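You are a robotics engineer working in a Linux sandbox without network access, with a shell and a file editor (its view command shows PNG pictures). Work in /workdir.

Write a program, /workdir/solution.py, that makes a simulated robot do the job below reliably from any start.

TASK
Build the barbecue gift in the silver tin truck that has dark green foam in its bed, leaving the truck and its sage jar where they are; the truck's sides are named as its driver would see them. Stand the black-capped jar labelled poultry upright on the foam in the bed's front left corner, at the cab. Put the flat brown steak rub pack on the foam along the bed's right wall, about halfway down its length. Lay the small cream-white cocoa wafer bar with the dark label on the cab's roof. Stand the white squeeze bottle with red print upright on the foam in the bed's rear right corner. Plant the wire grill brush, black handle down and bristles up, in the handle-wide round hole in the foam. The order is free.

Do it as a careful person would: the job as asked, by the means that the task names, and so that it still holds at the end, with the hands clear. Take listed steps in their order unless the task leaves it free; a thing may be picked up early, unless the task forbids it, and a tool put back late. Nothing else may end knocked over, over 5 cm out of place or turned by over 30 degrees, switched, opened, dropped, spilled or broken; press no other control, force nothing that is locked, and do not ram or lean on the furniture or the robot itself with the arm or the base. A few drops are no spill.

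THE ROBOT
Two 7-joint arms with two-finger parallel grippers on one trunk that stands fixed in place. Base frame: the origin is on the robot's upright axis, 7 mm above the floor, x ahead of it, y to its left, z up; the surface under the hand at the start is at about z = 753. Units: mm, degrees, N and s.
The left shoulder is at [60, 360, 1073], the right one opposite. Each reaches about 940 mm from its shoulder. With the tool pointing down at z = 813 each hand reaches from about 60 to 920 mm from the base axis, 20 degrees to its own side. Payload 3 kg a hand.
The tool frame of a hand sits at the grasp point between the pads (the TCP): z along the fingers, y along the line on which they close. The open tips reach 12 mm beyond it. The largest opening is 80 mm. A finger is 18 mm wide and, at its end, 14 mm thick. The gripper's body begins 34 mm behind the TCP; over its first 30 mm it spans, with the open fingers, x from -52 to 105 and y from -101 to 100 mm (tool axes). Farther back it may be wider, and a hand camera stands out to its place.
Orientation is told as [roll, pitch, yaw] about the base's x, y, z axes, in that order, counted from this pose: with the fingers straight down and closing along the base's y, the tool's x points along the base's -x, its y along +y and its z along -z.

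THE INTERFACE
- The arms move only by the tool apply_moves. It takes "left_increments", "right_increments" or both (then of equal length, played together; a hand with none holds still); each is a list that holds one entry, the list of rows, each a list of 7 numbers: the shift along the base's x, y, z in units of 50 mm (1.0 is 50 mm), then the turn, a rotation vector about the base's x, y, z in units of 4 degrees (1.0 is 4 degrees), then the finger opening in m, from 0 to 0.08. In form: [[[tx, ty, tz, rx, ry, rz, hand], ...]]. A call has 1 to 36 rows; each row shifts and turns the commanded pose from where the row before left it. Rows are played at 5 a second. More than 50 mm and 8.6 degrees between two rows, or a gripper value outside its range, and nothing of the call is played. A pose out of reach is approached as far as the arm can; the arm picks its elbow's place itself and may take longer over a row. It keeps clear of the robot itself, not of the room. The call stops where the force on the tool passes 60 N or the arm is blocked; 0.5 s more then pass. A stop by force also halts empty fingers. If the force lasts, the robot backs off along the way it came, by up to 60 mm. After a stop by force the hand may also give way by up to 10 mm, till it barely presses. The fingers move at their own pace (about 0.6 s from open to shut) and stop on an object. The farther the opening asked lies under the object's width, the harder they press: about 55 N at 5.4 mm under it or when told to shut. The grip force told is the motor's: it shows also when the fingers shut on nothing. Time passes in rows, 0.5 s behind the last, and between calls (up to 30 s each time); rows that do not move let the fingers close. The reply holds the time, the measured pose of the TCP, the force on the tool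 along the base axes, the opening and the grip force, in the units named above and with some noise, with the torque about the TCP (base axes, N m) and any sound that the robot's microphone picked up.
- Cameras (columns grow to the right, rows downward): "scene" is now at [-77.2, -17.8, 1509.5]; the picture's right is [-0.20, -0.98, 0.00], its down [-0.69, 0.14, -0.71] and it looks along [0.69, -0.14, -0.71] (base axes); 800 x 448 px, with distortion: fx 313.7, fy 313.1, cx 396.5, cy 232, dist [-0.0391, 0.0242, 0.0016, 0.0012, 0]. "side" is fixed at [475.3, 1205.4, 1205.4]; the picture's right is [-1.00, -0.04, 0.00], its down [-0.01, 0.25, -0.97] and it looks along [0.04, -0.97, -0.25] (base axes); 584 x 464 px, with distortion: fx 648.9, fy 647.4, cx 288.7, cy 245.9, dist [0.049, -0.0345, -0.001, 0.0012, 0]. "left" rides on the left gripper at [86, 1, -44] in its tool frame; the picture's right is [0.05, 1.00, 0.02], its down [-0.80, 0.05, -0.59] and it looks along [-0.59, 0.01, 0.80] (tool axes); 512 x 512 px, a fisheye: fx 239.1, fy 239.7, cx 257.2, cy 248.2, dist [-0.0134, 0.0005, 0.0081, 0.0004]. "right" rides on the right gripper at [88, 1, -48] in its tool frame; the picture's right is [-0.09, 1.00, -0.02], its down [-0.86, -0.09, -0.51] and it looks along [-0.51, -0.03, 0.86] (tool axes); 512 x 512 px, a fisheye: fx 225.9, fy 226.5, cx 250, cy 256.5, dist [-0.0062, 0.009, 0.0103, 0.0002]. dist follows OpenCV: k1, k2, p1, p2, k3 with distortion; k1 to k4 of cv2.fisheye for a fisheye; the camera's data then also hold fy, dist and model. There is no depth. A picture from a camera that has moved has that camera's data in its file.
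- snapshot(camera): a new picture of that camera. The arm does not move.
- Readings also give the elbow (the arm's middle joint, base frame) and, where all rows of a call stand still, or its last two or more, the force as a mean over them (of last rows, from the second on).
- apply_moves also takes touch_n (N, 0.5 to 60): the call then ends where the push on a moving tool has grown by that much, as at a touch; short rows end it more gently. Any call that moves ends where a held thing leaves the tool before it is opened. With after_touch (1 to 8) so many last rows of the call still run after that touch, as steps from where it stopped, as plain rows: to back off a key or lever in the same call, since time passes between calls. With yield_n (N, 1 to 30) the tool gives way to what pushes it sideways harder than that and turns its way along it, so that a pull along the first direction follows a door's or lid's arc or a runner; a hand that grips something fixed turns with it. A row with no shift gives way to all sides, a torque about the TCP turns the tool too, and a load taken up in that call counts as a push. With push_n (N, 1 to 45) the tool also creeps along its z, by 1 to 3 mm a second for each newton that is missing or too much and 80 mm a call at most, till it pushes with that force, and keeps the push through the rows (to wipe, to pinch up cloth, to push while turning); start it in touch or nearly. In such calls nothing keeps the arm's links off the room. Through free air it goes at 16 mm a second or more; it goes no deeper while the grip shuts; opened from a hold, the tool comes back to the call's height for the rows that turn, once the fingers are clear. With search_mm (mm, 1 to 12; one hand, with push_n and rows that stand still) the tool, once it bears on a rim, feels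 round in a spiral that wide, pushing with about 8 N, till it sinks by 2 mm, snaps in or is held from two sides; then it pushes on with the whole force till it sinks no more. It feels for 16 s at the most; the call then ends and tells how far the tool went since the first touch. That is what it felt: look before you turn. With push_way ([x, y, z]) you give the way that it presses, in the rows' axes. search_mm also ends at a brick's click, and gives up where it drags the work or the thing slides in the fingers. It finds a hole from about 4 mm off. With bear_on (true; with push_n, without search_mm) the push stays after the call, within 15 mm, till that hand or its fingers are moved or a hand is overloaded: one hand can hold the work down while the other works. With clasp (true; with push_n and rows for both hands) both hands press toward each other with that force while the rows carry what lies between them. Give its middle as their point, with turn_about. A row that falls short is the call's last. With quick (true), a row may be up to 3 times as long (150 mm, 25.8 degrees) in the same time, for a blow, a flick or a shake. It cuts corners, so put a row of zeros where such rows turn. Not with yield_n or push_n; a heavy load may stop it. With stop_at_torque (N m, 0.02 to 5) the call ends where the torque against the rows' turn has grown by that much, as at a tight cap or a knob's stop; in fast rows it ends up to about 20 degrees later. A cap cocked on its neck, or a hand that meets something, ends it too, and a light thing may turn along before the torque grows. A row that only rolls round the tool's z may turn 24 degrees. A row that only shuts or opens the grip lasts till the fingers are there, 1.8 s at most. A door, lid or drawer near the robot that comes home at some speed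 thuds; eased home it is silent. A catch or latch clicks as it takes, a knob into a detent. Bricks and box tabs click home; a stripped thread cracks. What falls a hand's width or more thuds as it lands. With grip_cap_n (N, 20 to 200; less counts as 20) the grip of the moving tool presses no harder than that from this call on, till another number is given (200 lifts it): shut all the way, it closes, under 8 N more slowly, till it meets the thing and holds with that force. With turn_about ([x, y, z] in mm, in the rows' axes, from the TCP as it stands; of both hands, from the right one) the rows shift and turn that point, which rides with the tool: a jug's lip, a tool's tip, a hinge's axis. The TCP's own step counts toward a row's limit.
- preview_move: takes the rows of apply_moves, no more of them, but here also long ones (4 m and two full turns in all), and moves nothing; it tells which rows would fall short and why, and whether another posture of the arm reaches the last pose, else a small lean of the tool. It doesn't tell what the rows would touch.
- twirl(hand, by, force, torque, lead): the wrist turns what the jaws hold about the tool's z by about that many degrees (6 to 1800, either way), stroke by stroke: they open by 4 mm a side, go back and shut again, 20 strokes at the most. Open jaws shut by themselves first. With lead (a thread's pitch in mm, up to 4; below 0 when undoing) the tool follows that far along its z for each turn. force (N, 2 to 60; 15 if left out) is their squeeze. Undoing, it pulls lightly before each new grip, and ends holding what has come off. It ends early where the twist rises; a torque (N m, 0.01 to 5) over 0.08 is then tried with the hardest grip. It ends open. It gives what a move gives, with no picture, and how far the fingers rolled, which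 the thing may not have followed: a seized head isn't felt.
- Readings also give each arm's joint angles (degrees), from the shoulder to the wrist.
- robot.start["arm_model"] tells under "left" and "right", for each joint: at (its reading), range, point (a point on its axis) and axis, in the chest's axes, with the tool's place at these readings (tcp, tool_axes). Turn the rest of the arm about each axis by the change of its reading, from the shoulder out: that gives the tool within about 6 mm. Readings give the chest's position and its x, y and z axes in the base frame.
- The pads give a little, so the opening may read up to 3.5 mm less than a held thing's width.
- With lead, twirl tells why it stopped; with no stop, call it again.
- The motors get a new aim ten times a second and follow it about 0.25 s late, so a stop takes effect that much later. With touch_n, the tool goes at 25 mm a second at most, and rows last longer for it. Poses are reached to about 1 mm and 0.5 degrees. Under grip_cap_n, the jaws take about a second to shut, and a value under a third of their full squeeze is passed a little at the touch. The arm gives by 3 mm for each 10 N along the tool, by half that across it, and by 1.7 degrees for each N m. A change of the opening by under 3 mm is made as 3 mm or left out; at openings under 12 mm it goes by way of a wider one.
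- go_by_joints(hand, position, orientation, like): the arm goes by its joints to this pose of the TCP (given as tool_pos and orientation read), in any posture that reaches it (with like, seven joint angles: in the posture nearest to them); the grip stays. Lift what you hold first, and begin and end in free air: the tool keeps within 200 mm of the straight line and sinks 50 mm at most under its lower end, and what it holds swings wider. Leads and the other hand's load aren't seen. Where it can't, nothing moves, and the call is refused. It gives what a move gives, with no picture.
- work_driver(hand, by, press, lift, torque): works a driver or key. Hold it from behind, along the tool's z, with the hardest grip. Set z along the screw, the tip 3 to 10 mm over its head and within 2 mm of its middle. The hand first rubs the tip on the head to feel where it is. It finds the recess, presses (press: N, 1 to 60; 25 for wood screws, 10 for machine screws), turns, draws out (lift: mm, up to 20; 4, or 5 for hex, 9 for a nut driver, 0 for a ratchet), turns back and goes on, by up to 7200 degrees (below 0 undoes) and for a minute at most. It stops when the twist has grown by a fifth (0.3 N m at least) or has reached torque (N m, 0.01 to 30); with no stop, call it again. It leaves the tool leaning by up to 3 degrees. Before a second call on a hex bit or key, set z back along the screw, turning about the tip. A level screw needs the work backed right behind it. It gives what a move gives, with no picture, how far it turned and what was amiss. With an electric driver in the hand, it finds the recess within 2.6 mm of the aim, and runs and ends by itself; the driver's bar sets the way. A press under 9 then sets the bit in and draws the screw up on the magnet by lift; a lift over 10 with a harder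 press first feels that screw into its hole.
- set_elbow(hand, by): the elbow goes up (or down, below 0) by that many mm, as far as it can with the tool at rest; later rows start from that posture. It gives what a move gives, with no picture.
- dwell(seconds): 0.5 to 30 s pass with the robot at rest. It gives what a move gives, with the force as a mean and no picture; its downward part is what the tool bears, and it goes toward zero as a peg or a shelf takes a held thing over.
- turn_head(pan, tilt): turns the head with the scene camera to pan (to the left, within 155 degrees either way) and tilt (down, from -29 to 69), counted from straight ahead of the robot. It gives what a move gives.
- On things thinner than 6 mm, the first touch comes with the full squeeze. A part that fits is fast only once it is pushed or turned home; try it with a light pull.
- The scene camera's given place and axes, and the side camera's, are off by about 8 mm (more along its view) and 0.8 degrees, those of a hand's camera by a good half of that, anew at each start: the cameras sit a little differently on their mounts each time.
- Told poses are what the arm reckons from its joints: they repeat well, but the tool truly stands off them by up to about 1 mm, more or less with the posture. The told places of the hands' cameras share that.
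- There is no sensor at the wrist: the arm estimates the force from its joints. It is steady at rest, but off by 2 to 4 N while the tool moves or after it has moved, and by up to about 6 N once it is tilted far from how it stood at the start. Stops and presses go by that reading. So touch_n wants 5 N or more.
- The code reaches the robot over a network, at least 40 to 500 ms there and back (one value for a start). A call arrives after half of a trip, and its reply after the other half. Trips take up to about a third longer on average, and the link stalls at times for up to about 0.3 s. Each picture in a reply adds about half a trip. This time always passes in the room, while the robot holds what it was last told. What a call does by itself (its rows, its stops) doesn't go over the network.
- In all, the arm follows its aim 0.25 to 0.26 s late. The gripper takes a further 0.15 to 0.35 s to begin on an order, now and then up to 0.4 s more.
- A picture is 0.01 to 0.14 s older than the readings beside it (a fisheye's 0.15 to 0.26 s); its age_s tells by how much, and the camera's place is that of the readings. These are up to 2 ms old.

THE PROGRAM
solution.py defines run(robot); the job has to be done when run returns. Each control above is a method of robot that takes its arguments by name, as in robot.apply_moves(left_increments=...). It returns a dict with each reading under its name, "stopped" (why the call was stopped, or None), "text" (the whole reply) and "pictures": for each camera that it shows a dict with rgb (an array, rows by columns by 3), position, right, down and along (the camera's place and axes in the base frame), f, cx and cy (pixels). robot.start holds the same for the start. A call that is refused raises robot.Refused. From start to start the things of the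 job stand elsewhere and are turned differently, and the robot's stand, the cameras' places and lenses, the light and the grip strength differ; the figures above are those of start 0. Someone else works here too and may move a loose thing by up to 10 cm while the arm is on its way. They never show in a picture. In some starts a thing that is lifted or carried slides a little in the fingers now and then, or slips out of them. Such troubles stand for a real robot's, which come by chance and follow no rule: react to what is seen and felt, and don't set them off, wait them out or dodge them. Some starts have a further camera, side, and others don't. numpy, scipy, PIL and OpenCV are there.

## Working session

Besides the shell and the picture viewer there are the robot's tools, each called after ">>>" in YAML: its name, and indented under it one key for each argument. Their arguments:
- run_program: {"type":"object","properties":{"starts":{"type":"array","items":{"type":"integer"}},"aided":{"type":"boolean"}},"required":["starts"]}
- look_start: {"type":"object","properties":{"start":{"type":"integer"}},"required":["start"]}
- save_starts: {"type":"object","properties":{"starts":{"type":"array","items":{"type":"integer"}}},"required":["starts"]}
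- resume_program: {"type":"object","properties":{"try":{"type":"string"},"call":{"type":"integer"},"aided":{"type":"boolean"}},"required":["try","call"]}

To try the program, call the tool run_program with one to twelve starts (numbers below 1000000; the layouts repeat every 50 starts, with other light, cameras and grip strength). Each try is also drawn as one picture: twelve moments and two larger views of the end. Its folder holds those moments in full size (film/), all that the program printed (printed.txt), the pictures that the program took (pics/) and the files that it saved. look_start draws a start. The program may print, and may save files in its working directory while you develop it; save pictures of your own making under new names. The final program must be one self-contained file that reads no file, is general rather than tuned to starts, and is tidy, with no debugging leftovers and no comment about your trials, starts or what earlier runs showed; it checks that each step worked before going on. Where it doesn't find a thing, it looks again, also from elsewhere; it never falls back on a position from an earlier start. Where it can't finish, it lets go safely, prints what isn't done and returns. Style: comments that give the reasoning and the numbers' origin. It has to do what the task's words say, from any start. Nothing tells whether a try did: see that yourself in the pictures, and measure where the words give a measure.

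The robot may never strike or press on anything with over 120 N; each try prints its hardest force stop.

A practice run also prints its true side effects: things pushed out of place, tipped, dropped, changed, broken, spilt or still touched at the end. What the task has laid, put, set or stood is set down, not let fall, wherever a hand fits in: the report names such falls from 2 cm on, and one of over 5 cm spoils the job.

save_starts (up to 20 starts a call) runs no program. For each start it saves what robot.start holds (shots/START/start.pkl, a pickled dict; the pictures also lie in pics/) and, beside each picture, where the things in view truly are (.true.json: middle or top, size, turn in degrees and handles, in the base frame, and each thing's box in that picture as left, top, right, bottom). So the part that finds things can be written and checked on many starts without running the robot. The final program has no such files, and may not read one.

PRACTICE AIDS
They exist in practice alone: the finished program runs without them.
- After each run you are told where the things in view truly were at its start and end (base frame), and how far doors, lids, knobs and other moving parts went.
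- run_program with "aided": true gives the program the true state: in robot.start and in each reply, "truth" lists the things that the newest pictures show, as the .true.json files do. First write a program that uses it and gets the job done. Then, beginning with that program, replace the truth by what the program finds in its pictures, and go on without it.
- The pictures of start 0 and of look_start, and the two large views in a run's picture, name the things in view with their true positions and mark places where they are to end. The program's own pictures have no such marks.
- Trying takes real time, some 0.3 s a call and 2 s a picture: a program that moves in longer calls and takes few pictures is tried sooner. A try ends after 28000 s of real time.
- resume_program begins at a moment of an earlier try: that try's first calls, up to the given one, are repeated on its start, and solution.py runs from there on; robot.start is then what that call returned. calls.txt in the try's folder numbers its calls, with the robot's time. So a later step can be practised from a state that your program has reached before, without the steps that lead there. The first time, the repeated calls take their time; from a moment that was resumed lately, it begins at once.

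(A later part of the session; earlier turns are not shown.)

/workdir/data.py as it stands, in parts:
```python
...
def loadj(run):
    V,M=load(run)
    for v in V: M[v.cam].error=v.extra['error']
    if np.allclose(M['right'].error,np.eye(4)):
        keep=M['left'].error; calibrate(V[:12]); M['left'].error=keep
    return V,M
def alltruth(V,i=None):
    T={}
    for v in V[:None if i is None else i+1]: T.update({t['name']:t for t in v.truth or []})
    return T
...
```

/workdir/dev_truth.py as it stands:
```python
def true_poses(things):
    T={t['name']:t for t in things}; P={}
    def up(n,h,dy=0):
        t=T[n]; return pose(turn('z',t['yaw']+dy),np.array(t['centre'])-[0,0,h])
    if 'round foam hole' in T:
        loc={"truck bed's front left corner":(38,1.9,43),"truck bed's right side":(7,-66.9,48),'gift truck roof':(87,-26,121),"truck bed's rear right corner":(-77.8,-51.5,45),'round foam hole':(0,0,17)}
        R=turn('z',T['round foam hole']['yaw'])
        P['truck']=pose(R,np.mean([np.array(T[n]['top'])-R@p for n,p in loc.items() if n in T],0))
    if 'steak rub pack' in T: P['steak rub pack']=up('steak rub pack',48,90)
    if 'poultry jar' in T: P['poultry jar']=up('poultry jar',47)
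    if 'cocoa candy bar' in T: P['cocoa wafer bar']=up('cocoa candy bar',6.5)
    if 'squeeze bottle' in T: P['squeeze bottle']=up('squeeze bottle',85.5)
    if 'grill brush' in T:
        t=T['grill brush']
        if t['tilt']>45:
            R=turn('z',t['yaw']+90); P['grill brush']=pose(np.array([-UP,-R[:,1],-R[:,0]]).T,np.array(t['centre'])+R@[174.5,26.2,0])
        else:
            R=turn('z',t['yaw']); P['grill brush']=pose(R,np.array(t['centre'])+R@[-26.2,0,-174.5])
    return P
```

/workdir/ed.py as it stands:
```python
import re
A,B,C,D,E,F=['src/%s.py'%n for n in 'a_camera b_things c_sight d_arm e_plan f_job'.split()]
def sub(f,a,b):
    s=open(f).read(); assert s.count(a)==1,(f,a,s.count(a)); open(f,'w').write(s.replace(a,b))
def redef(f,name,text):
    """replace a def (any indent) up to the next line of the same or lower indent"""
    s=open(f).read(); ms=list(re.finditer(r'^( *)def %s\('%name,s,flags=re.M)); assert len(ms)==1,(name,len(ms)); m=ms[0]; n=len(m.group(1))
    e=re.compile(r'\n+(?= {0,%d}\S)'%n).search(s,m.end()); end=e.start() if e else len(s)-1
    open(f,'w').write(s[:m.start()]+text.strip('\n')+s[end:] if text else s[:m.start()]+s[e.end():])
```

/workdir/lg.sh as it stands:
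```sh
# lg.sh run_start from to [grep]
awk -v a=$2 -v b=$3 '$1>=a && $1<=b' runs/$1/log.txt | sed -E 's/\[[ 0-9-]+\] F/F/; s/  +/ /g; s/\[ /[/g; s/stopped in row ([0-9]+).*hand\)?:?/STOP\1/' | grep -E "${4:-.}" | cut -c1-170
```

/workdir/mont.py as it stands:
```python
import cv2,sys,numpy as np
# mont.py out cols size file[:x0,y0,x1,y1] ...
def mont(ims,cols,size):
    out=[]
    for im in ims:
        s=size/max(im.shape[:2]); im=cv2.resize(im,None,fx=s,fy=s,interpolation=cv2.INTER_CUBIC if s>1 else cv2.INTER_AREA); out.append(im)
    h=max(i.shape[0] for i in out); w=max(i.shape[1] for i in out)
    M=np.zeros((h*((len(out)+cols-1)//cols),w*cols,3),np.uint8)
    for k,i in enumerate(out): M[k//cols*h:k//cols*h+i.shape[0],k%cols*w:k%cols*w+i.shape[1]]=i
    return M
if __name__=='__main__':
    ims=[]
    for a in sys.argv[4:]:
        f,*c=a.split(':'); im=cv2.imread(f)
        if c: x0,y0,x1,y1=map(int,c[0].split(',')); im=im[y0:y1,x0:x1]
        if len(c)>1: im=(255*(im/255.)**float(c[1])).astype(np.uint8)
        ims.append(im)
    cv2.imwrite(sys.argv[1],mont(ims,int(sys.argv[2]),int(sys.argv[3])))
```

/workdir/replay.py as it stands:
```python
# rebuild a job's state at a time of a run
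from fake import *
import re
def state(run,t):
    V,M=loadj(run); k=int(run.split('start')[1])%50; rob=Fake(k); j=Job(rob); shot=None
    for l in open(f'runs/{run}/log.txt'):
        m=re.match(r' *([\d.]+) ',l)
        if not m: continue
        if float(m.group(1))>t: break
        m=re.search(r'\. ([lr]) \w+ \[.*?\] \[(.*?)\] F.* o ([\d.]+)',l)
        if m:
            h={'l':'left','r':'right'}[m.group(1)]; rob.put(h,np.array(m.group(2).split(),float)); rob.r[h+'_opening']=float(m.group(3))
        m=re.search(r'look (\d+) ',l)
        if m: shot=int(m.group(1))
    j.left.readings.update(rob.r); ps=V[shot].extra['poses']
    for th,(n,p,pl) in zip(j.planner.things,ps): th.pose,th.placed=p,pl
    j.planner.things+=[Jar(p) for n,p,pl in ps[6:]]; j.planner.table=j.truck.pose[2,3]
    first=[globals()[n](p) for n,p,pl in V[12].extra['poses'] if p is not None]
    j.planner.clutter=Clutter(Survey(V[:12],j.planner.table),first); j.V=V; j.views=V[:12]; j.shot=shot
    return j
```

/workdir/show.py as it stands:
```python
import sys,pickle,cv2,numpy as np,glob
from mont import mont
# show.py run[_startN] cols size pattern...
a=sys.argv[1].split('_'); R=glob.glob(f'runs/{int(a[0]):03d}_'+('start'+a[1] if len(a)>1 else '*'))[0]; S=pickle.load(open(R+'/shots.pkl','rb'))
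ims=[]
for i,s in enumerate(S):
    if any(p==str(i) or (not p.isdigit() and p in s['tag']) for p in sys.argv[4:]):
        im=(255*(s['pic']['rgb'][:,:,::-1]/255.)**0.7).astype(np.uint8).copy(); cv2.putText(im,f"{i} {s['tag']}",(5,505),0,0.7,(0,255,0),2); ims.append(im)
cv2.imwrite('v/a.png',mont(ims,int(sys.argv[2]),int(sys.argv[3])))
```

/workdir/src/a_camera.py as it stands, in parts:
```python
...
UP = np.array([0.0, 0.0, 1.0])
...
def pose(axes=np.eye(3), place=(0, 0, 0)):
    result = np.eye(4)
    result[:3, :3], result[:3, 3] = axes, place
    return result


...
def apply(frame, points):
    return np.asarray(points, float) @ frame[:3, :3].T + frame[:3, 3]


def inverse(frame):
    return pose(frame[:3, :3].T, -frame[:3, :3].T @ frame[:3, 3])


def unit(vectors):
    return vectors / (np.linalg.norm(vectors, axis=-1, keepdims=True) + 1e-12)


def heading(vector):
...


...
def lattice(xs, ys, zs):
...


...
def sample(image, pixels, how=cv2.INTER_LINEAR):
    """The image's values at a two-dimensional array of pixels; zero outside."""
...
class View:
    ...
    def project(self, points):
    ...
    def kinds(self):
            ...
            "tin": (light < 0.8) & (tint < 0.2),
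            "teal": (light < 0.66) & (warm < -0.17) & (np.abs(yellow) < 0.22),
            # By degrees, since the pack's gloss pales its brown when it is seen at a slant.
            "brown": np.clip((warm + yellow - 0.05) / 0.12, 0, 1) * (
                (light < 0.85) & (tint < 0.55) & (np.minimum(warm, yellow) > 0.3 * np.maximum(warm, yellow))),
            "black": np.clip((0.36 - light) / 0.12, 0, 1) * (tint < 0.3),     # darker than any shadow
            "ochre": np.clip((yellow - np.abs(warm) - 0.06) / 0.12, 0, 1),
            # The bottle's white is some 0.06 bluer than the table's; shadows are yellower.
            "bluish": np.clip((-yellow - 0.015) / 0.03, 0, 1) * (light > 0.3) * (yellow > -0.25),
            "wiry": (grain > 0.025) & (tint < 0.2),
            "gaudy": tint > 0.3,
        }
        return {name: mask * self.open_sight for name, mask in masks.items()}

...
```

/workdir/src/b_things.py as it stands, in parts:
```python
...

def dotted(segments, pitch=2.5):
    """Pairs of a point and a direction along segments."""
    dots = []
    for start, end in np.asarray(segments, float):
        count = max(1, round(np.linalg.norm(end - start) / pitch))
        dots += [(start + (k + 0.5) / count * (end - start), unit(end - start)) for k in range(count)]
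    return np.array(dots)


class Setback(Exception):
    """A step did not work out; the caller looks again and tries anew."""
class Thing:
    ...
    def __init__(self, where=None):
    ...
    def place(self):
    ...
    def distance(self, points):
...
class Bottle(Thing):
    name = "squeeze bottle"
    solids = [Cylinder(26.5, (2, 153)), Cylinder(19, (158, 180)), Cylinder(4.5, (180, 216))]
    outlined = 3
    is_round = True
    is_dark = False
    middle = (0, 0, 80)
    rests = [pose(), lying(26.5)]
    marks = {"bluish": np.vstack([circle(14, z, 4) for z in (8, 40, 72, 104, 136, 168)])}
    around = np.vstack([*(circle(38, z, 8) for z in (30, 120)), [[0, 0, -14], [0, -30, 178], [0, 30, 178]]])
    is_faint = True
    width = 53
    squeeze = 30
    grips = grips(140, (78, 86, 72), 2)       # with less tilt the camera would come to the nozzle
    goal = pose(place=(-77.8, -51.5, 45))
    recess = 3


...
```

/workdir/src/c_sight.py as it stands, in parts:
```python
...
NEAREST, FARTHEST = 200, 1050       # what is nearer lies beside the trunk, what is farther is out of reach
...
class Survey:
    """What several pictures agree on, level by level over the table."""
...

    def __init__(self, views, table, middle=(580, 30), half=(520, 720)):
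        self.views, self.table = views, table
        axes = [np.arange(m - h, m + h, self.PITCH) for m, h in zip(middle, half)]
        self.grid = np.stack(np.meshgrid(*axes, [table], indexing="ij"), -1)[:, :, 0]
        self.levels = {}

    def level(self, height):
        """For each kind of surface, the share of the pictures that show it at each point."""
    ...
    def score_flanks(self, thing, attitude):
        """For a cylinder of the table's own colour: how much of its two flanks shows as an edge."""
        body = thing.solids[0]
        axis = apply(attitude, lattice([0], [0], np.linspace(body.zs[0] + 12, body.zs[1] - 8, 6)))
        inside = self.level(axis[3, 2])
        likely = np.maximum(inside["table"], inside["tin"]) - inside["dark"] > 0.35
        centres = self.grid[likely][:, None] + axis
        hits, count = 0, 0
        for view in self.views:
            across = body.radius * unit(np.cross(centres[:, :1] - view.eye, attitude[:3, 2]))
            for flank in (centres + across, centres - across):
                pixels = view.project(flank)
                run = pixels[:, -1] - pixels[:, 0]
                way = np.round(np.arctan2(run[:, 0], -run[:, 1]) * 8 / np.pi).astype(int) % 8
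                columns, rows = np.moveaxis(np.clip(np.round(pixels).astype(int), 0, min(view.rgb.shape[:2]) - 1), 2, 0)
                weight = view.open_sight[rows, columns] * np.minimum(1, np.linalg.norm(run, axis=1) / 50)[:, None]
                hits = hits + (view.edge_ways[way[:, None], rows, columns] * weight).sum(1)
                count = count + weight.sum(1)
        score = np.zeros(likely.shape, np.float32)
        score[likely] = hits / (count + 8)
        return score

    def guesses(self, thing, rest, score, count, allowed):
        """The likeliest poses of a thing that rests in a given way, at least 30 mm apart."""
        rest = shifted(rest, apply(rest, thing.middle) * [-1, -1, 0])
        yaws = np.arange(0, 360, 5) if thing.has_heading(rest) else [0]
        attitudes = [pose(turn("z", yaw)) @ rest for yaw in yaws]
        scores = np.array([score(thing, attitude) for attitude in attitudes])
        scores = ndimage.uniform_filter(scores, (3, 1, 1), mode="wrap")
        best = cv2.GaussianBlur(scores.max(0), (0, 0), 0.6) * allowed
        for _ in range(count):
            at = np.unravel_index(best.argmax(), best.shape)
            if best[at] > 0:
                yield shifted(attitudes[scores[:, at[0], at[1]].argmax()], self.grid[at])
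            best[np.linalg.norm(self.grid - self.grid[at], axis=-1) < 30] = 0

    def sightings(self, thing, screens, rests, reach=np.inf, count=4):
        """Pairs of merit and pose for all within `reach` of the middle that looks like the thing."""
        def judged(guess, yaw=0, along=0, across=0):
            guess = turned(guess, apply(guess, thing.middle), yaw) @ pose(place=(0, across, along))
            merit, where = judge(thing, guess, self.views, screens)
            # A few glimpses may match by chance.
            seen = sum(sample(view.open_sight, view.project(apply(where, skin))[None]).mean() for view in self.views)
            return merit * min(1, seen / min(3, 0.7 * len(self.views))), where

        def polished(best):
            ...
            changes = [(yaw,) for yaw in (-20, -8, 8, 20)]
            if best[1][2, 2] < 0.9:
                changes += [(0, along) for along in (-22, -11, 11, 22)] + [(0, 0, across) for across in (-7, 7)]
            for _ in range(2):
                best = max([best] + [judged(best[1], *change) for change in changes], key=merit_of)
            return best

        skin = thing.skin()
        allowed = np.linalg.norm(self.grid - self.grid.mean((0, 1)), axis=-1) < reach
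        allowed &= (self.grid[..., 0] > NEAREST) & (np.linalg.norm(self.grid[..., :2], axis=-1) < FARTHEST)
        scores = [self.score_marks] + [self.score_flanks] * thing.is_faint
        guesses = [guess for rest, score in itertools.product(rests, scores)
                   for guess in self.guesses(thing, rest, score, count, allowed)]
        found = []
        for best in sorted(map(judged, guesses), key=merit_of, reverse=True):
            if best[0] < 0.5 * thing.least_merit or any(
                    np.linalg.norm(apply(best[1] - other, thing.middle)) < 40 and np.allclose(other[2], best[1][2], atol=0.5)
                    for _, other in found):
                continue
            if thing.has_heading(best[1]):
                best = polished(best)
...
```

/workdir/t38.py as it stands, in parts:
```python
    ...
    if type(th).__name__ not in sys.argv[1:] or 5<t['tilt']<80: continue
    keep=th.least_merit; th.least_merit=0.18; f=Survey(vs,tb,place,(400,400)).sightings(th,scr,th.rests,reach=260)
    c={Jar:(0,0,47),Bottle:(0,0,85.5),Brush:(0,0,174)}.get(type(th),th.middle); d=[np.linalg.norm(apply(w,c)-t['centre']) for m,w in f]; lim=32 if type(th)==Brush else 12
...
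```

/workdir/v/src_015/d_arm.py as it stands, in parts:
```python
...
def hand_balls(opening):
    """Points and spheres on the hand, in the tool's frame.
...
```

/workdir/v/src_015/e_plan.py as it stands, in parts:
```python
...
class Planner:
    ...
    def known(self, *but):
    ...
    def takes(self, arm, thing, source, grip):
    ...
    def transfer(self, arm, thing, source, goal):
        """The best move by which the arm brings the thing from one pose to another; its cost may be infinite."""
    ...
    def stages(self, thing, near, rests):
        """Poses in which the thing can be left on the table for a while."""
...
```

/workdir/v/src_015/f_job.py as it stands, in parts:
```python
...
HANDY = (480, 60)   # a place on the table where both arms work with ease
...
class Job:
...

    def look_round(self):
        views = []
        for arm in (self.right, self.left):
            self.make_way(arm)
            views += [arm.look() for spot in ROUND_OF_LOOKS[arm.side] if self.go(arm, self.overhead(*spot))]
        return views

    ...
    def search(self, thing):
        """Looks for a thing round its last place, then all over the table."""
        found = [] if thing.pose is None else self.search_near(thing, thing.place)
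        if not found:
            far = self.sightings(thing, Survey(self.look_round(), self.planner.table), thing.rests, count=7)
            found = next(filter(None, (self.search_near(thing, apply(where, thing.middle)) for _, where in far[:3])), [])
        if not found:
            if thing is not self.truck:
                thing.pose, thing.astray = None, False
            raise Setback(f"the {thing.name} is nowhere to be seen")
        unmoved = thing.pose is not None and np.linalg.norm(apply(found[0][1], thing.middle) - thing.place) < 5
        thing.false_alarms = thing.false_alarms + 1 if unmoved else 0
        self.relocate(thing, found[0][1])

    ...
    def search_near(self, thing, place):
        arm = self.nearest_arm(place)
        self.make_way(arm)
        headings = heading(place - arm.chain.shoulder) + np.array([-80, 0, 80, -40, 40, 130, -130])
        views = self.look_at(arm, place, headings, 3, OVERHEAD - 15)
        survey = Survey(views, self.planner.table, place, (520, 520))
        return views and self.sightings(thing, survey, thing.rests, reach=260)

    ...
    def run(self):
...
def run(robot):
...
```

```bash
cat /tmp/bash_jobs.1000/b4446b1ac590/stdout; cd /workdir && python3 - <<'E'
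from ed import *
redef(B,'dotted','''
def dotted(segments, pitch=2.5):
    """Pairs of a point and a direction along segments."""
    starts, ends = np.moveaxis(np.asarray(segments, float), 1, 0)
    counts = np.maximum(1, np.round(np.linalg.norm(ends - starts, axis=1) / pitch)).astype(int)
    owner = np.repeat(np.arange(len(counts)), counts)
    shares = (np.cumsum(counts)[owner] - np.arange(len(owner)) - 0.5) / counts[owner]
    runs = (ends - starts)[owner]
    return np.stack([starts[owner] + shares[:, None] * runs, unit(runs)], 1)
''')
sub(C,'''        inside = self.level(axis[3, 2])
        likely = np.maximum(inside["table"], inside["tin"]) - inside["dark"] > 0.35
''','''        inside = self.level(axis[3, 2])
        likely = self.within & (np.maximum(inside["table"], inside["tin"]) - inside["dark"] > 0.35)
''')
sub(C,'''    def __init__(self, views, table, middle=(580, 30), half=(520, 720)):
        self.views, self.table = views, table
        axes = [np.arange(m - h, m + h, self.PITCH) for m, h in zip(middle, half)]
        self.grid = np.stack(np.meshgrid(*axes, [table], indexing="ij"), -1)[:, :, 0]
''','''    def __init__(self, views, table, middle=(580, 30), radius=720):
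        self.views, self.table = views, table
        # The grid goes on beyond the radius, as the brush does beyond its middle, but not beyond the table.
        axes = [np.arange(m - h, m + h, self.PITCH) for m, h in zip(middle, np.minimum(radius + 260, (520, 720)))]
        self.grid = np.stack(np.meshgrid(*axes, [table], indexing="ij"), -1)[:, :, 0]
        x, y, _ = np.moveaxis(self.grid, 2, 0)
        self.within = (np.hypot(x - middle[0], y - middle[1]) < radius) & (x > NEAREST) & (np.hypot(x, y) < FARTHEST)
''')
sub(C,'score, count, allowed):','score, count):')
sub(C,'0.6) * allowed','0.6) * self.within')
sub(C,'rests, reach=np.inf, count=4):','rests, count=4):')
sub(C,'for all within `reach` of the middle that looks like the thing.','for all that looks like the thing, the best first.')
sub(C,'''        allowed = np.linalg.norm(self.grid - self.grid.mean((0, 1)), axis=-1) < reach
        allowed &= (self.grid[..., 0] > NEAREST) & (np.linalg.norm(self.grid[..., :2], axis=-1) < FARTHEST)
''','')
sub(C,'score, count, allowed)]','score, count)]')
sub(F,'''        survey = Survey(views, self.planner.table, place, (520, 520))
        return views and self.sightings(thing, survey, thing.rests, reach=260)''','''        return views and self.sightings(thing, Survey(views, self.planner.table, place, 260), thing.rests)''')
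sub('t38.py','(400,400)).sightings(th,scr,th.rests,reach=260)','260).sightings(th,scr,th.rests)')
sub('t38.py','least_merit=0.18','least_merit=0.8*keep')
E
```

```text
cocoa wafer bar 1:15 0.90(0)/0.42(230) | 5:15 0.83(1)/0.00(0) | 6:16 0.93(0)/0.00(0) | 6:21 0.91(0)/0.24(52) | 6:28 0.86(0)/0.00(0)
poultry jar 1:15 0.62(1)/0.21(26) | 5:15 0.56(1)/0.25(30) | 3:59L 0.47(4)/0.00(0) | 3:69L 0.39(4)/0.25(48) | 3:101L 0.41(4)/0.26(47) | 3:111L 0.40(4)/0.25(47) | 6:16 0.66(1)/0.25(26) | 6:21 0.68(0)/0.25(348) | 6:28 0.69(1)/0.24(24) | 6:58L 0.52(7)/0.24(37) | 6:86L 0.56(0)/0.27(31) | 6:116L 0.54(1)/0.27(32) | 7:46L 0.55(5)/0.00(0) | 9:42L 0.55(1)/0.19(45)
grill brush 1:45L 0.57(26)/0.28(419) | 2:59L 0.77(26)/0.00(0) | 2:63L 0.77(26)/0.00(0) | 5:40L 0.65(26)/0.00(0) | 3:19L 0.76(26)/0.00(0) | 3:39L 0.82(26)/0.00(0) | 3:47L 0.82(26)/0.00(0) | 6:16L 0.56(26)/0.00(0) | 6:21L 0.57(26)/0.00(0) | 6:28L 0.56(26)/0.00(0) | 6:43L 0.70(25)/0.00(0) | 6:120L 0.73(26)/0.00(0) | 6:151L 0.73(26)/0.25(347) | 7:111L 0.56(26)/0.00(0)
steak rub pack 3:19L 0.71(0)/0.26(41) | 3:24L 0.77(1)/0.30(25) | 3:39L 0.61(0)/0.32(15) | 3:43L 0.66(0)/0.33(259) | 6:38L 0.67(1)/0.29(57) | 6:43L 0.81(1)/0.35(14) | 7:19L 0.75(2)/0.39(20) | 7:24L 0.94(1)/0.41(281) | 7:34L 0.92(1)/0.44(281) | 9:20 0.48(0)/0.43(223) | 9:25L 0.69(0)/0.46(42) | 9:30L 0.73(2)/0.51(49)
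squeeze bottle 3:19 0.71(0)/0.42(61) | 3:39L 0.75(2)/0.24(62) | 3:43L 0.71(1)/0.24(273) | 6:38 0.70(1)/0.46(82) | 6:58 0.46(8)/0.57(410) | 6:120 0.63(0)/0.43(58) | 6:135L 0.76(2)/0.35(86) | 6:139L 0.74(2)/0.40(320) | 7:58L 0.00(0)/0.42(26) | 9:20 0.66(2)/0.42(82) | 9:25 0.69(3)/0.45(83) | 9:30L 0.83(1)/0.37(210)
10 0 | ttle 0.72/0.22;10 1 | ttle 0.68/0.00;10 2 | ttle 0.75/0.00;10 3 | ttle 0.70/0.33;13 0 | ttle 0.70/0.00;13 1 | ttle 0.68/0.00;13 2 | ttle 0.75/0.00;13 5 | ttle 0.65/0.34;13 53 | ttle 0.65/0.25;13 54 | ttle 0.71/0.32;14 0 | ttle 0.72/0.00;14 1 | ttle 0.66/0.00;14 18 | ttle 0.68/0.28;14 2 | ttle 0.76/0.00;14 5 | ttle 0.67/0.33;14 54 | ttle 0.70/0.36;15 3 | ttle 0.70/0.35;15 6 | ttle 0.73/0.27;15 7 | ttle 0.57/0.00;15 9 | ttle 0.81/0.00;
```

View /workdir/v/a.png

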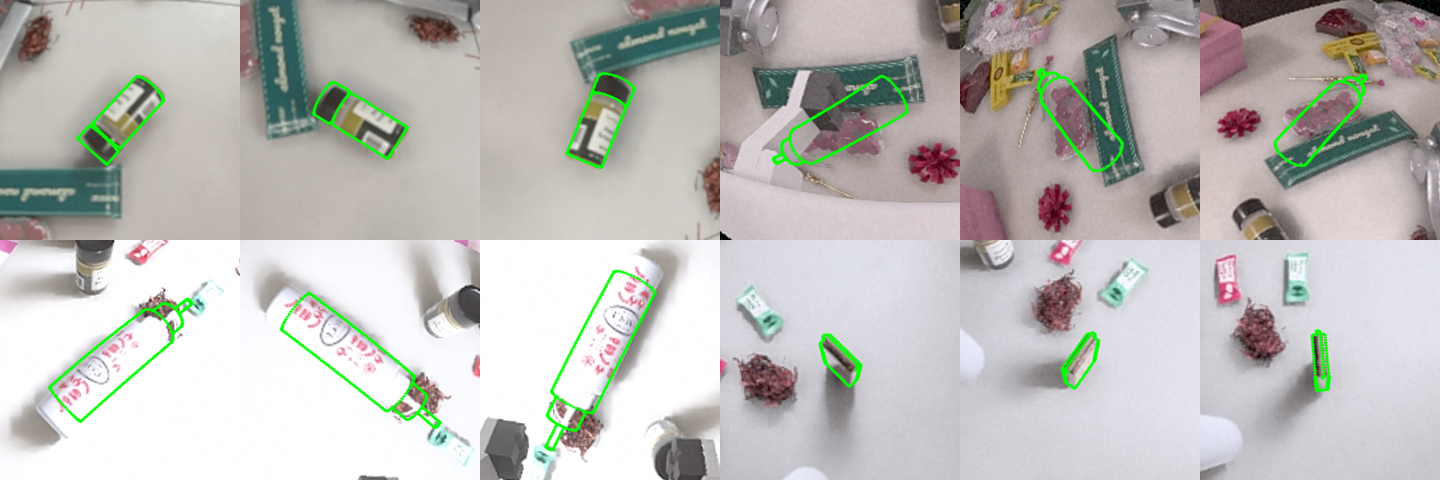

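```bash
cd /workdir && python3 - <<'E'
from ed import *
sub(A,'''* (light > 0.3) * (yellow > -0.25),''','''* (light > np.where(tint < 0.2, 0.3, 0.7)),''')
sub(B,'''    is_faint = True
''','''    is_faint = True
    least_merit = 0.47
''')
E
cat > t40.py <<'E'
from replay import *
def diag(j,th):
    p=j.planner; print(th.name,th.place.round(),'head',round(heading(th.pose[:3,2])))
    for g in th.grips:
        tool=th.pose@g; pts,r=hand_balls(th.gape); P=apply(tool,pts); o=[(round((ob.distance(P)-r).min()),getattr(ob,'name','clutter'),int((ob.distance(P)-r).argmin())) for ob in [p.clutter,*p.known(th)]]
        print('  ',sorted(o)[:2],[(len(t),t and round(t[0].cost,1)) for t in [p.takes(a,th,th.pose,g) for a in j.arms]])
    st=list(p.stages(th,np.array([*HANDY,p.table]),th.rests[:1])); print('  stages',len(st),[[round(p.transfer(a,th,th.pose,s).cost,0) for a in j.arms] for s in st[:5]])
if __name__=='__main__':
  for run,t,k in(('015_start3',1219.6,3),('015_start7',1126,3),('015_start6',1694,4)):
    j=state(run,t)
    if k==4: j.gifts[4].pose=true_poses(list(alltruth(j.V).values()))['grill brush']
    elif run[-1]=='7': j.gifts[3].pose=j.V[j.shot+1].extra['poses'][4][1]
    diag(j,j.gifts[k])
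E
python3 t40.py;  sh lg.sh 015_start7 830 1126 'sightings|SETB|follow' | cut -c1-140; sh lg.sh 015_start6 1660 1694 'sight|transfer' | cut -d' ' -f3-8 | uniq -c | head
```

```text
squeeze bottle [ 979. -269.  785.] head -3
   [(0, 'clutter', 0), (257, 'truck', 31)] [(0, []), (0, [])]
   [(0, 'clutter', 0), (252, 'truck', 46)] [(0, []), (0, [])]
   [(0, 'clutter', 0), (261, 'truck', 31)] [(0, []), (0, [])]
  stages 16 [[inf, inf], [inf, inf], [inf, inf], [inf, inf], [inf, inf]]
squeeze bottle [ 982. -285.  785.] head 6
   [(0, 'clutter', 2), (202, 'truck', 31)] [(0, []), (0, [])]
   [(0, 'clutter', 3), (197, 'truck', 46)] [(0, []), (0, [])]
   [(0, 'clutter', 2), (205, 'truck', 31)] [(0, []), (0, [])]
  stages 16 [[inf, inf], [inf, inf], [inf, inf], [inf, inf], [inf, inf]]
grill brush [584.  77. 770.] head -162
   [(-17, 'poultry jar', 2), (165, 'truck', 187)] [(0, []), (0, [])]
   [(-17, 'poultry jar', 2), (161, 'truck', 187)] [(0, []), (0, [])]
   [(-17, 'poultry jar', 2), (169, 'truck', 187)] [(0, []), (0, [])]
  stages 18 [[inf, inf], [inf, inf], [inf, inf], [inf, inf], [inf, inf]]
 830.9 SETBACK the squeeze bottle slipped out of the fingers
 870.1 sightings squeeze bottle 3 [(0.51, [684.0, -18.0, 839.0]), (0.43, [562.0, 28.0, 785.0]), (0.42, [505.0, -40.0, 785.0]), (0.4, [839.0,
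 901.1 follow squeeze bottle None err [59.3 219.9 60.2] yaw 14.0
 904.6 follow squeeze bottle None err [57. 219.5 60.2] yaw 14.0
 918.1 SETBACK the fingers missed it
 947.7 sightings squeeze bottle 3 [(0.42, [565.0, -15.0, 785.0]), (0.39, [415.0, -26.0, 785.0]), (0.39, [429.0, -21.0, 839.0]), (0.38, [756.
1015.9 sightings squeeze bottle 7 [(0.57, [928.0, -359.0, 785.0]), (0.48, [880.0, -381.0, 785.0]), (0.45, [676.0, 312.0, 785.0]), (0.36, [26
1062.9 sightings squeeze bottle 3 [(0.48, [998.0, -284.0, 785.0]), (0.38, [944.0, -337.0, 785.0]), (0.37, [823.0, -547.0, 839.0]), (0.33, [9
1102.7 sightings squeeze bottle 3 [(0.5, [982.0, -285.0, 785.0]), (0.39, [975.0, -335.0, 785.0]), (0.35, [998.0, -289.0, 839.0]), (0.3, [979
1125.0 SETBACK no grip reaches it
1125.0 SETBACK no grip reaches it
1125.0 SETBACK no grip reaches it
1125.0 SETBACK no grip reaches it
1125.0 SETBACK no grip reaches it
      1 grill brush 3 [(0.72, [583.0, 78.0,
      2 left grill brush inf None 0.2s
      1 right grill brush inf None 0.2s
      1 left grill brush inf None 0.2s
      1 right grill brush inf None 0.2s
      1 left grill brush inf None 0.2s
      1 right grill brush inf None 0.2s
      1 left grill brush inf None 0.2s
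      1 right grill brush inf None 0.2s
      1 left grill brush inf None 0.2s
```

```bash
cd /workdir && cat > t41.py <<'E'
from data import *
part=int(sys.argv[1]); names=sys.argv[3:]
for run in sum([runs(int(r)) for r in sys.argv[2].split(',')],[])[part::2]:
    V,M=loadj(run); i=12; seen=set(); rounds=0
    while i<len(V):
        k=i; rd=V[i].tag.startswith('look_round')
        while k<len(V) and V[k].tag==V[i].tag and k<i+(7 if rd else 3): k+=1
        vs=V[i:k]; place=np.mean([v.tool[:3,3]+110*unit(v.tool[:3,2]*[1,1,0]) for v in vs],0); key=V[i].tag if rd else str((place/120).round())
        if (rd or V[i].tag.startswith('search_near')) and key not in seen:
            seen.add(key); T=alltruth(V,k-1); ps=V[i].extra['poses']; tb=ps[0][1][2,3]; S=Survey(vs,tb) if rd else Survey(vs,tb,place,260); s='%s:%d%s'%(run[9:],i,'R'*rd)
            for idx,cls in((1,Bar),(2,Pack),(3,Jar),(4,Bottle),(5,Brush)):
                if cls.__name__ not in names: continue
                th=cls(); t=T[cls.name.replace('wafer','candy')]; scr=[]
                for n,(c,p,pl) in enumerate(ps):
                    if n!=idx and p is not None: scr.append(globals()[c](p)); scr[-1].placed=pl
                th.least_merit*=.8; f=S.sightings(th,scr,th.rests,count=7 if rd else 4); far=[np.linalg.norm(apply(w,th.middle)-t['centre'])>(120 if cls in(Brush,Bottle) else 70) for m,w in f]
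                b=[e for e,x in zip(f,far) if x]; g=[e for e,x in zip(f,far) if not x]
                s+=' | %s %s%s'%(cls.__name__[:2],'*%.2f '%g[0][0] if g else '','%.2f@%d,%d,%d'%(b[0][0],*(apply(b[0][1],th.middle)-tb*UP)) if b else '')
            print(s,flush=True)
            for v in vs: [v.__dict__.pop(x,0) for x in('kinds','shades','edge_ways')]
        i=k
E
cat > ng.sh <<'E'
(OMP_NUM_THREADS=1 python3 t41.py 0 $@ > v/f0.txt 2>&1 &  OMP_NUM_THREADS=1 python3 t41.py 1 $@ > v/f1.txt 2>&1; wait); cat v/f0.txt v/f1.txt
E
time sh ng.sh 15 Pack Jar Bottle
```

```text
3:19 | Pa *0.71  | Ja  | Bo *0.71 
3:24 | Pa *0.77  | Ja  | Bo 0.40@854,-207,26
3:27R | Pa *0.60  | Ja *0.57  | Bo 0.52@873,-332,26
3:34 | Pa 0.32@1007,-150,6 | Ja  | Bo 0.60@1001,-239,26
3:39 | Pa *0.61  | Ja  | Bo *0.75 
3:43 | Pa *0.66  | Ja  | Bo *0.71 
3:59 | Pa  | Ja *0.47  | Bo 
3:62R | Pa 0.31@229,444,20 | Ja *0.49  | Bo *0.69 0.43@623,-618,26
3:69 | Pa  | Ja *0.39  | Bo 
7:19 | Pa *0.75  | Ja 0.35@243,-5,21 | Bo *0.41 0.41@475,-74,26
7:46 | Pa  | Ja *0.55  | Bo 
7:58 | Pa 0.33@748,-323,6 | Ja  | Bo *0.38 
7:63 | Pa 0.39@899,44,13 | Ja  | Bo *0.62 
7:66R | Pa *0.37  | Ja  | Bo *0.63 0.57@925,-334,26
7:73 | Pa 0.31@1042,-195,13 | Ja  | Bo 0.48@983,-285,26
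7:76 | Pa 0.32@1042,-195,20 | Ja 0.31@823,-656,21 | Bo 0.50@920,-290,26
7:111 | Pa  | Ja  | Bo *0.73 
6:16 | Pa 0.34@289,229,27 | Ja *0.66  | Bo *0.71 
6:28 | Pa  | Ja *0.69  | Bo 
6:38 | Pa *0.67  | Ja  | Bo *0.70 
6:43 | Pa *0.81  | Ja 0.31@211,-194,21 | Bo *0.78 
6:53 | Pa  | Ja 0.30@959,-186,21 | Bo *0.71 0.42@889,-214,26
6:58 | Pa 0.37@594,269,48 | Ja *0.52  | Bo *0.49 
6:61R | Pa 0.35@870,465,6 | Ja *0.55  | Bo *0.75 0.39@639,-588,26
6:86 | Pa 0.33@591,277,48 | Ja *0.56  | Bo *0.39 0.44@557,72,26
6:120 | Pa 0.41@597,260,6 | Ja *0.63  | Bo *0.64 
6:123R | Pa 0.33@880,462,20 | Ja *0.60  | Bo *0.73 0.39@944,-330,26
6:139 | Pa  | Ja  | Bo *0.74 0.40@853,-229,26
9:20 | Pa *0.48 0.43@680,-332,6 | Ja 0.35@675,-354,21 | Bo *0.66 
9:30 | Pa *0.73  | Ja  | Bo *0.83 
9:42 | Pa 0.29@563,282,27 | Ja *0.55  | Bo 
9:45R | Pa 0.41@420,745,20 | Ja *0.50  | Bo *0.77 0.59@854,-373,26
real	8m12.481s
user	15m49.533s
sys	0m4.519s
```

```bash
cd /workdir && sh lg.sh 015_start7 1385 1442 | cut -c1-125 | grep -v "slide" | head -40; grep HOLD runs/015_start7/log.txt | cut -c1-110
```

```text
1389.3 . l feel [779.9 64.8 955.4] F [-0.5 -1.9 -0.5] o 24.6 56.8 STOP11 [25.1 -26.6 1.3] tilt 4
1394.4 . l feel [779. 66.6 955.7] F [1.1 -1.3 0. ] o 24.6 57.2 STOP12 [25. -26.5 0.9] tilt 4
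1402.1 . l feel [776.7 66.9 955.4] F [0.2 -0.4 0.8] o 24.6 56.6 STOP12 [25.4 -26.5 1.4] tilt 4
1409.8 . l feel [775.3 65.3 955.6] F [0.5 -0.1 0.3] o 24.6 57.0 STOP11 [25. -25.9 1.4] tilt 4
1414.8 . l feel [775.9 62.5 955.5] F [1.1 -1.1 -1.2] o 24.6 56.7 STOP12 [25. -26.8 1.1] tilt 4
1422.5 . l feel [778.9 62. 955.1] F [0.1 -1.4 -0.3] o 24.6 56.2 STOP11 [25.5 -26.4 1.3] tilt 4
1430.3 . l feel [781.4 65. 955.5] F [1.7 0. 0.1] o 24.6 56.6 STOP11 [25. -26.1 0.9] tilt 4
1433.2 TRUE MOVE cocoa candy bar [1. 2. 0.] tilt 0
1434.1 TRUE MOVE steak rub pack [-1. -2. 0.] tilt 0
1434.1 TRUE MOVE cocoa candy bar [-1. -2. 0.] tilt 0
1435.0 TRUE MOVE poultry jar [0. 2. 0.] tilt 0
1435.0 TRUE MOVE steak rub pack [1. 3. 0.] tilt 0
1435.0 TRUE MOVE cocoa candy bar [1. 2. 0.] tilt 0
1438.1 TRUE MOVE poultry jar [1. 3. 0.] tilt 0
1438.1 TRUE MOVE steak rub pack [1. 2. 0.] tilt 0
1438.1 TRUE MOVE cocoa candy bar [0. 3. 0.] tilt 0
1438.1 . l feel [780.8 67.3 955.2] F [-0.8 -1.7 0.2] o 24.6 56.3 STOP11 [25.1 -26.6 1.4] tilt 4
1187.5  HOLD grill brush e 0.79 foot [-9.  -0.7  0.1] rot [ 0.   3.4 -0. ] tilt 3.2 true 3
1276.8  HOLD grill brush e 0.76 foot [-17.1  -0.9   0.7] rot [ 0.1  6.6 -0. ] tilt 6.6 true 7
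1364.4  HOLD grill brush e 0.85 foot [-2.4 -0.1 -0. ] rot [ 0.1  0.5 -0. ] tilt 0.6 true 1
1562.4  HOLD grill brush e 0.86 foot [-11.5  -0.6   0.3] rot [ 0.   4.1 -0. ] tilt 3.9 true 4
1652.0  HOLD grill brush e 0.84 foot [-3.9 -1.   0. ] rot [-0.1  1.1 -0. ] tilt 1.1 true 1
1791.3  HOLD grill brush e 0.87 foot [-3.2 -0.6 -0. ] rot [-0.   0.9 -0. ] tilt 0.9 true 1
```

```bash
cd /workdir && sh lg.sh 015_start7 1340 1386 | cut -c1-125 | grep -v "slide" | head -40; python3 show.py 15_7 3 512 $(grep -E "look [0-9]+ look_past" runs/015_start7/log.txt | awk '$1>1360 && $1<1380 {print $3}') $(grep -E "look [0-9]+ look_past" runs/015_start7/log.txt | awk '$1>1655 && $1<1680 {print $3}')
```

```text
1341.2 . l swing [417.3 -39.8 933.6] F [2. -0.8 1. ] o 61.8 0.0 
1342.5 look 91 pick_up grill brush
1342.5 follow grill brush None err [1.6 -0.6 0.7] yaw -0.3
1344.8 . l swing [418. -39.8 834.6] F [-0.1 -0.8 0.9] o 61.8 0.1 
1346.1 look 92 pick_up grill brush
1346.1 follow grill brush None err [1.5 -0.3 0.7] yaw -0.2
1351.4 . l feel [429.3 -41.2 775.6] F [-0.2 -0.7 2.2] o 61.8 0.1 
1353.4 . l fingers [429.3 -41. 775.6] F [0.3 -0.6 2.3] o 24.8 57.3 
1357.1 . l swing [484.1 -15.6 863.9] F [0.3 -1.2 2.5] o 24.8 56.8 inhand [27.4 -26.7 0.3] tilt 74
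1358.8 . l swing [540.1 7.4 914. ] F [1.1 -1.3 -0.1] o 24.8 57.0 inhand [26.8 -25.9 0.2] tilt 51
1360.9 . l swing [594.9 32.3 949.6] F [0.1 -4. 0.3] o 24.8 56.9 inhand [27.3 -26.1 0.3] tilt 25
1363.1 . l swing [650.4 56.6 957.6] F [1.7 -0.7 0.9] o 24.8 57.1 inhand [26.9 -26.3 0.2] tilt 1
1364.4 look 93 look_past_load grill brush
1364.4 FIT truck 1 0.90 [0.3 0.2]
1364.4 HOLD grill brush e 0.85 foot [-2.4 -0.1 -0. ] rot [0.1 0.5 -0. ] tilt 0.6 true 1
1367.4 . l swing [682.1 58.8 980.3] F [-0.5 -1.1 0.9] o 24.8 57.1 inhand [27.2 -25.5 -0.3] tilt 1
1368.5 . l swing [713.9 60.6 1003.9] F [1.4 -0.6 -1.6] o 24.8 56.9 inhand [26.7 -25.8 -0.3] tilt 1
1369.6 . l swing [745.9 63.3 1026.4] F [1.3 -1.6 0.7] o 24.6 56.1 inhand [25.4 -26.1 1.1] tilt 4
1370.7 . l swing [777.2 64.9 1048.4] F [1.9 -0.5 -2.5] o 24.6 56.6 inhand [25.3 -26.2 1.1] tilt 4
1372.0 look 94 look_past_load grill brush
1376.4 . l feel [777.3 64.9 970.5] F [0.7 -1.3 -1.4] o 24.6 56.7 inhand [25.9 -26.3 1. ] tilt 3
1384.5 . l feel [777. 65. 955.5] F [2.9 -0.3 -0.1] o 24.6 56.6 STOP18 [25. -26.4 1.4] tilt 4
```

View /workdir/v/a.png

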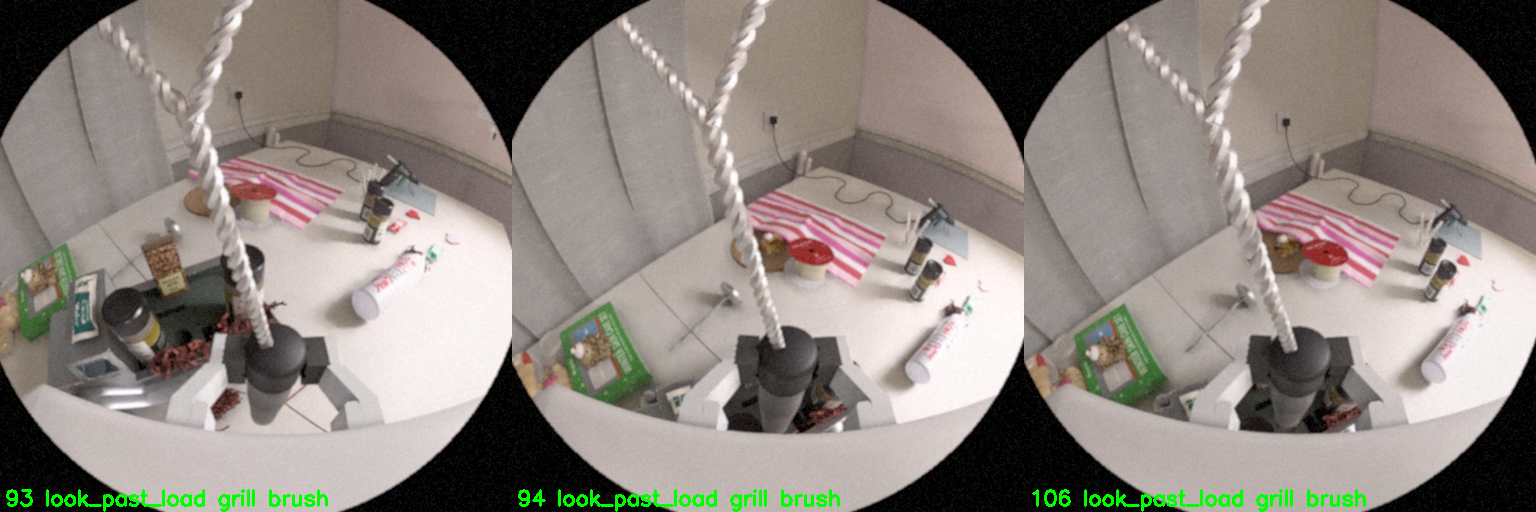

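```bash
cd /workdir && cat > t42.py <<'E'
from data import *
def same(hold,a,b,zs=(160,200)):
    pts=apply(hold,lattice([0],np.arange(-12,12,.3),np.arange(*zs,.3))).reshape(80,-1,3); px=a.project(apply(a.tool,pts))
    A,B=[(lambda g:g-cv2.GaussianBlur(g,(0,0),3))(sample(v.shades,px).mean(2)) for v in(a,b)]
    m=cv2.matchTemplate(A,B[8:-8,8:-8],cv2.TM_CCOEFF_NORMED)
    return '%.2f max %.2f at %s'%(m[8,8],m.max(),np.array(np.unravel_index(m.argmax(),m.shape))-8)
for run in runs(14)+runs(15):
    V,M=loadj(run)
    for i in range(len(V)-1):
        a,b=V[i:i+2]
        if a.tag==b.tag=='look_past_load grill brush':
            c=[[apply(inverse(v.tool),t['centre']) for t in v.truth if t['name']=='grill brush'] for v in(a,b)]
            print(run[1:3],run[9:],i,(c[1][0]-c[0][0]).round(1) if all(map(len,c)) else None,same(a.hold,a,b))
E
python3 t42.py
```

```text
14 0 35 [-0.1 -0.1 -0.3] 0.74 max 0.74 at [0 0]
14 1 50 [-0.6 -0.4 -0.1] 0.68 max 0.68 at [0 0]
14 2 35 [-0.5 -0.3  0.1] 0.77 max 0.77 at [0 0]
14 2 41 [-0.2 -1.   0.3] 0.77 max 0.77 at [0 0]
14 2 47 [0.4 0.  0. ] 0.76 max 0.76 at [0 0]
14 2 53 [-0.9  0.7  0. ] 0.77 max 0.77 at [0 0]
14 2 68 [ 0.2 -0.4  0.1] 0.73 max 0.73 at [0 0]
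14 5 45 [0.2 0.5 0.7] 0.82 max 0.82 at [ 0 -1]
14 18 37 [-0.2  0.2  0.6] 0.68 max 0.68 at [0 0]
14 54 37 [0.3 0.5 0.5] 0.70 max 0.70 at [0 0]
15 3 121 [ 0.4  0.2 -0.3] 0.85 max 0.85 at [0 0]
15 3 127 [-0.6 -0.4  0.2] 0.78 max 0.78 at [0 0]
15 3 133 [-0.7 -0.6 -0.5] 0.87 max 0.87 at [0 0]
15 3 139 [-0.   0.1  0.6] 0.82 max 0.82 at [0 0]
15 3 145 [0.5 0.  0.6] 0.86 max 0.86 at [0 0]
15 3 151 [-0.3 -0.3 -0.5] 0.79 max 0.79 at [0 0]
15 3 157 [-0.3 -0.3 -0.5] 0.86 max 0.86 at [0 0]
15 7 81 [ 0.6 -0.7  0. ] 0.70 max 0.70 at [0 0]
15 7 87 [0.  0.8 0.1] 0.68 max 0.68 at [0 0]
15 7 93 [-1.9  0.4  1.1] 0.49 max 0.57 at [1 7]
15 7 99 [ 0.9 -0.5  0.1] 0.73 max 0.73 at [0 0]
15 7 105 [ 0.5 -0.8  0.2] 0.70 max 0.70 at [0 0]
15 7 116 [0.4 0.2 0.6] 0.83 max 0.83 at [0 0]
```

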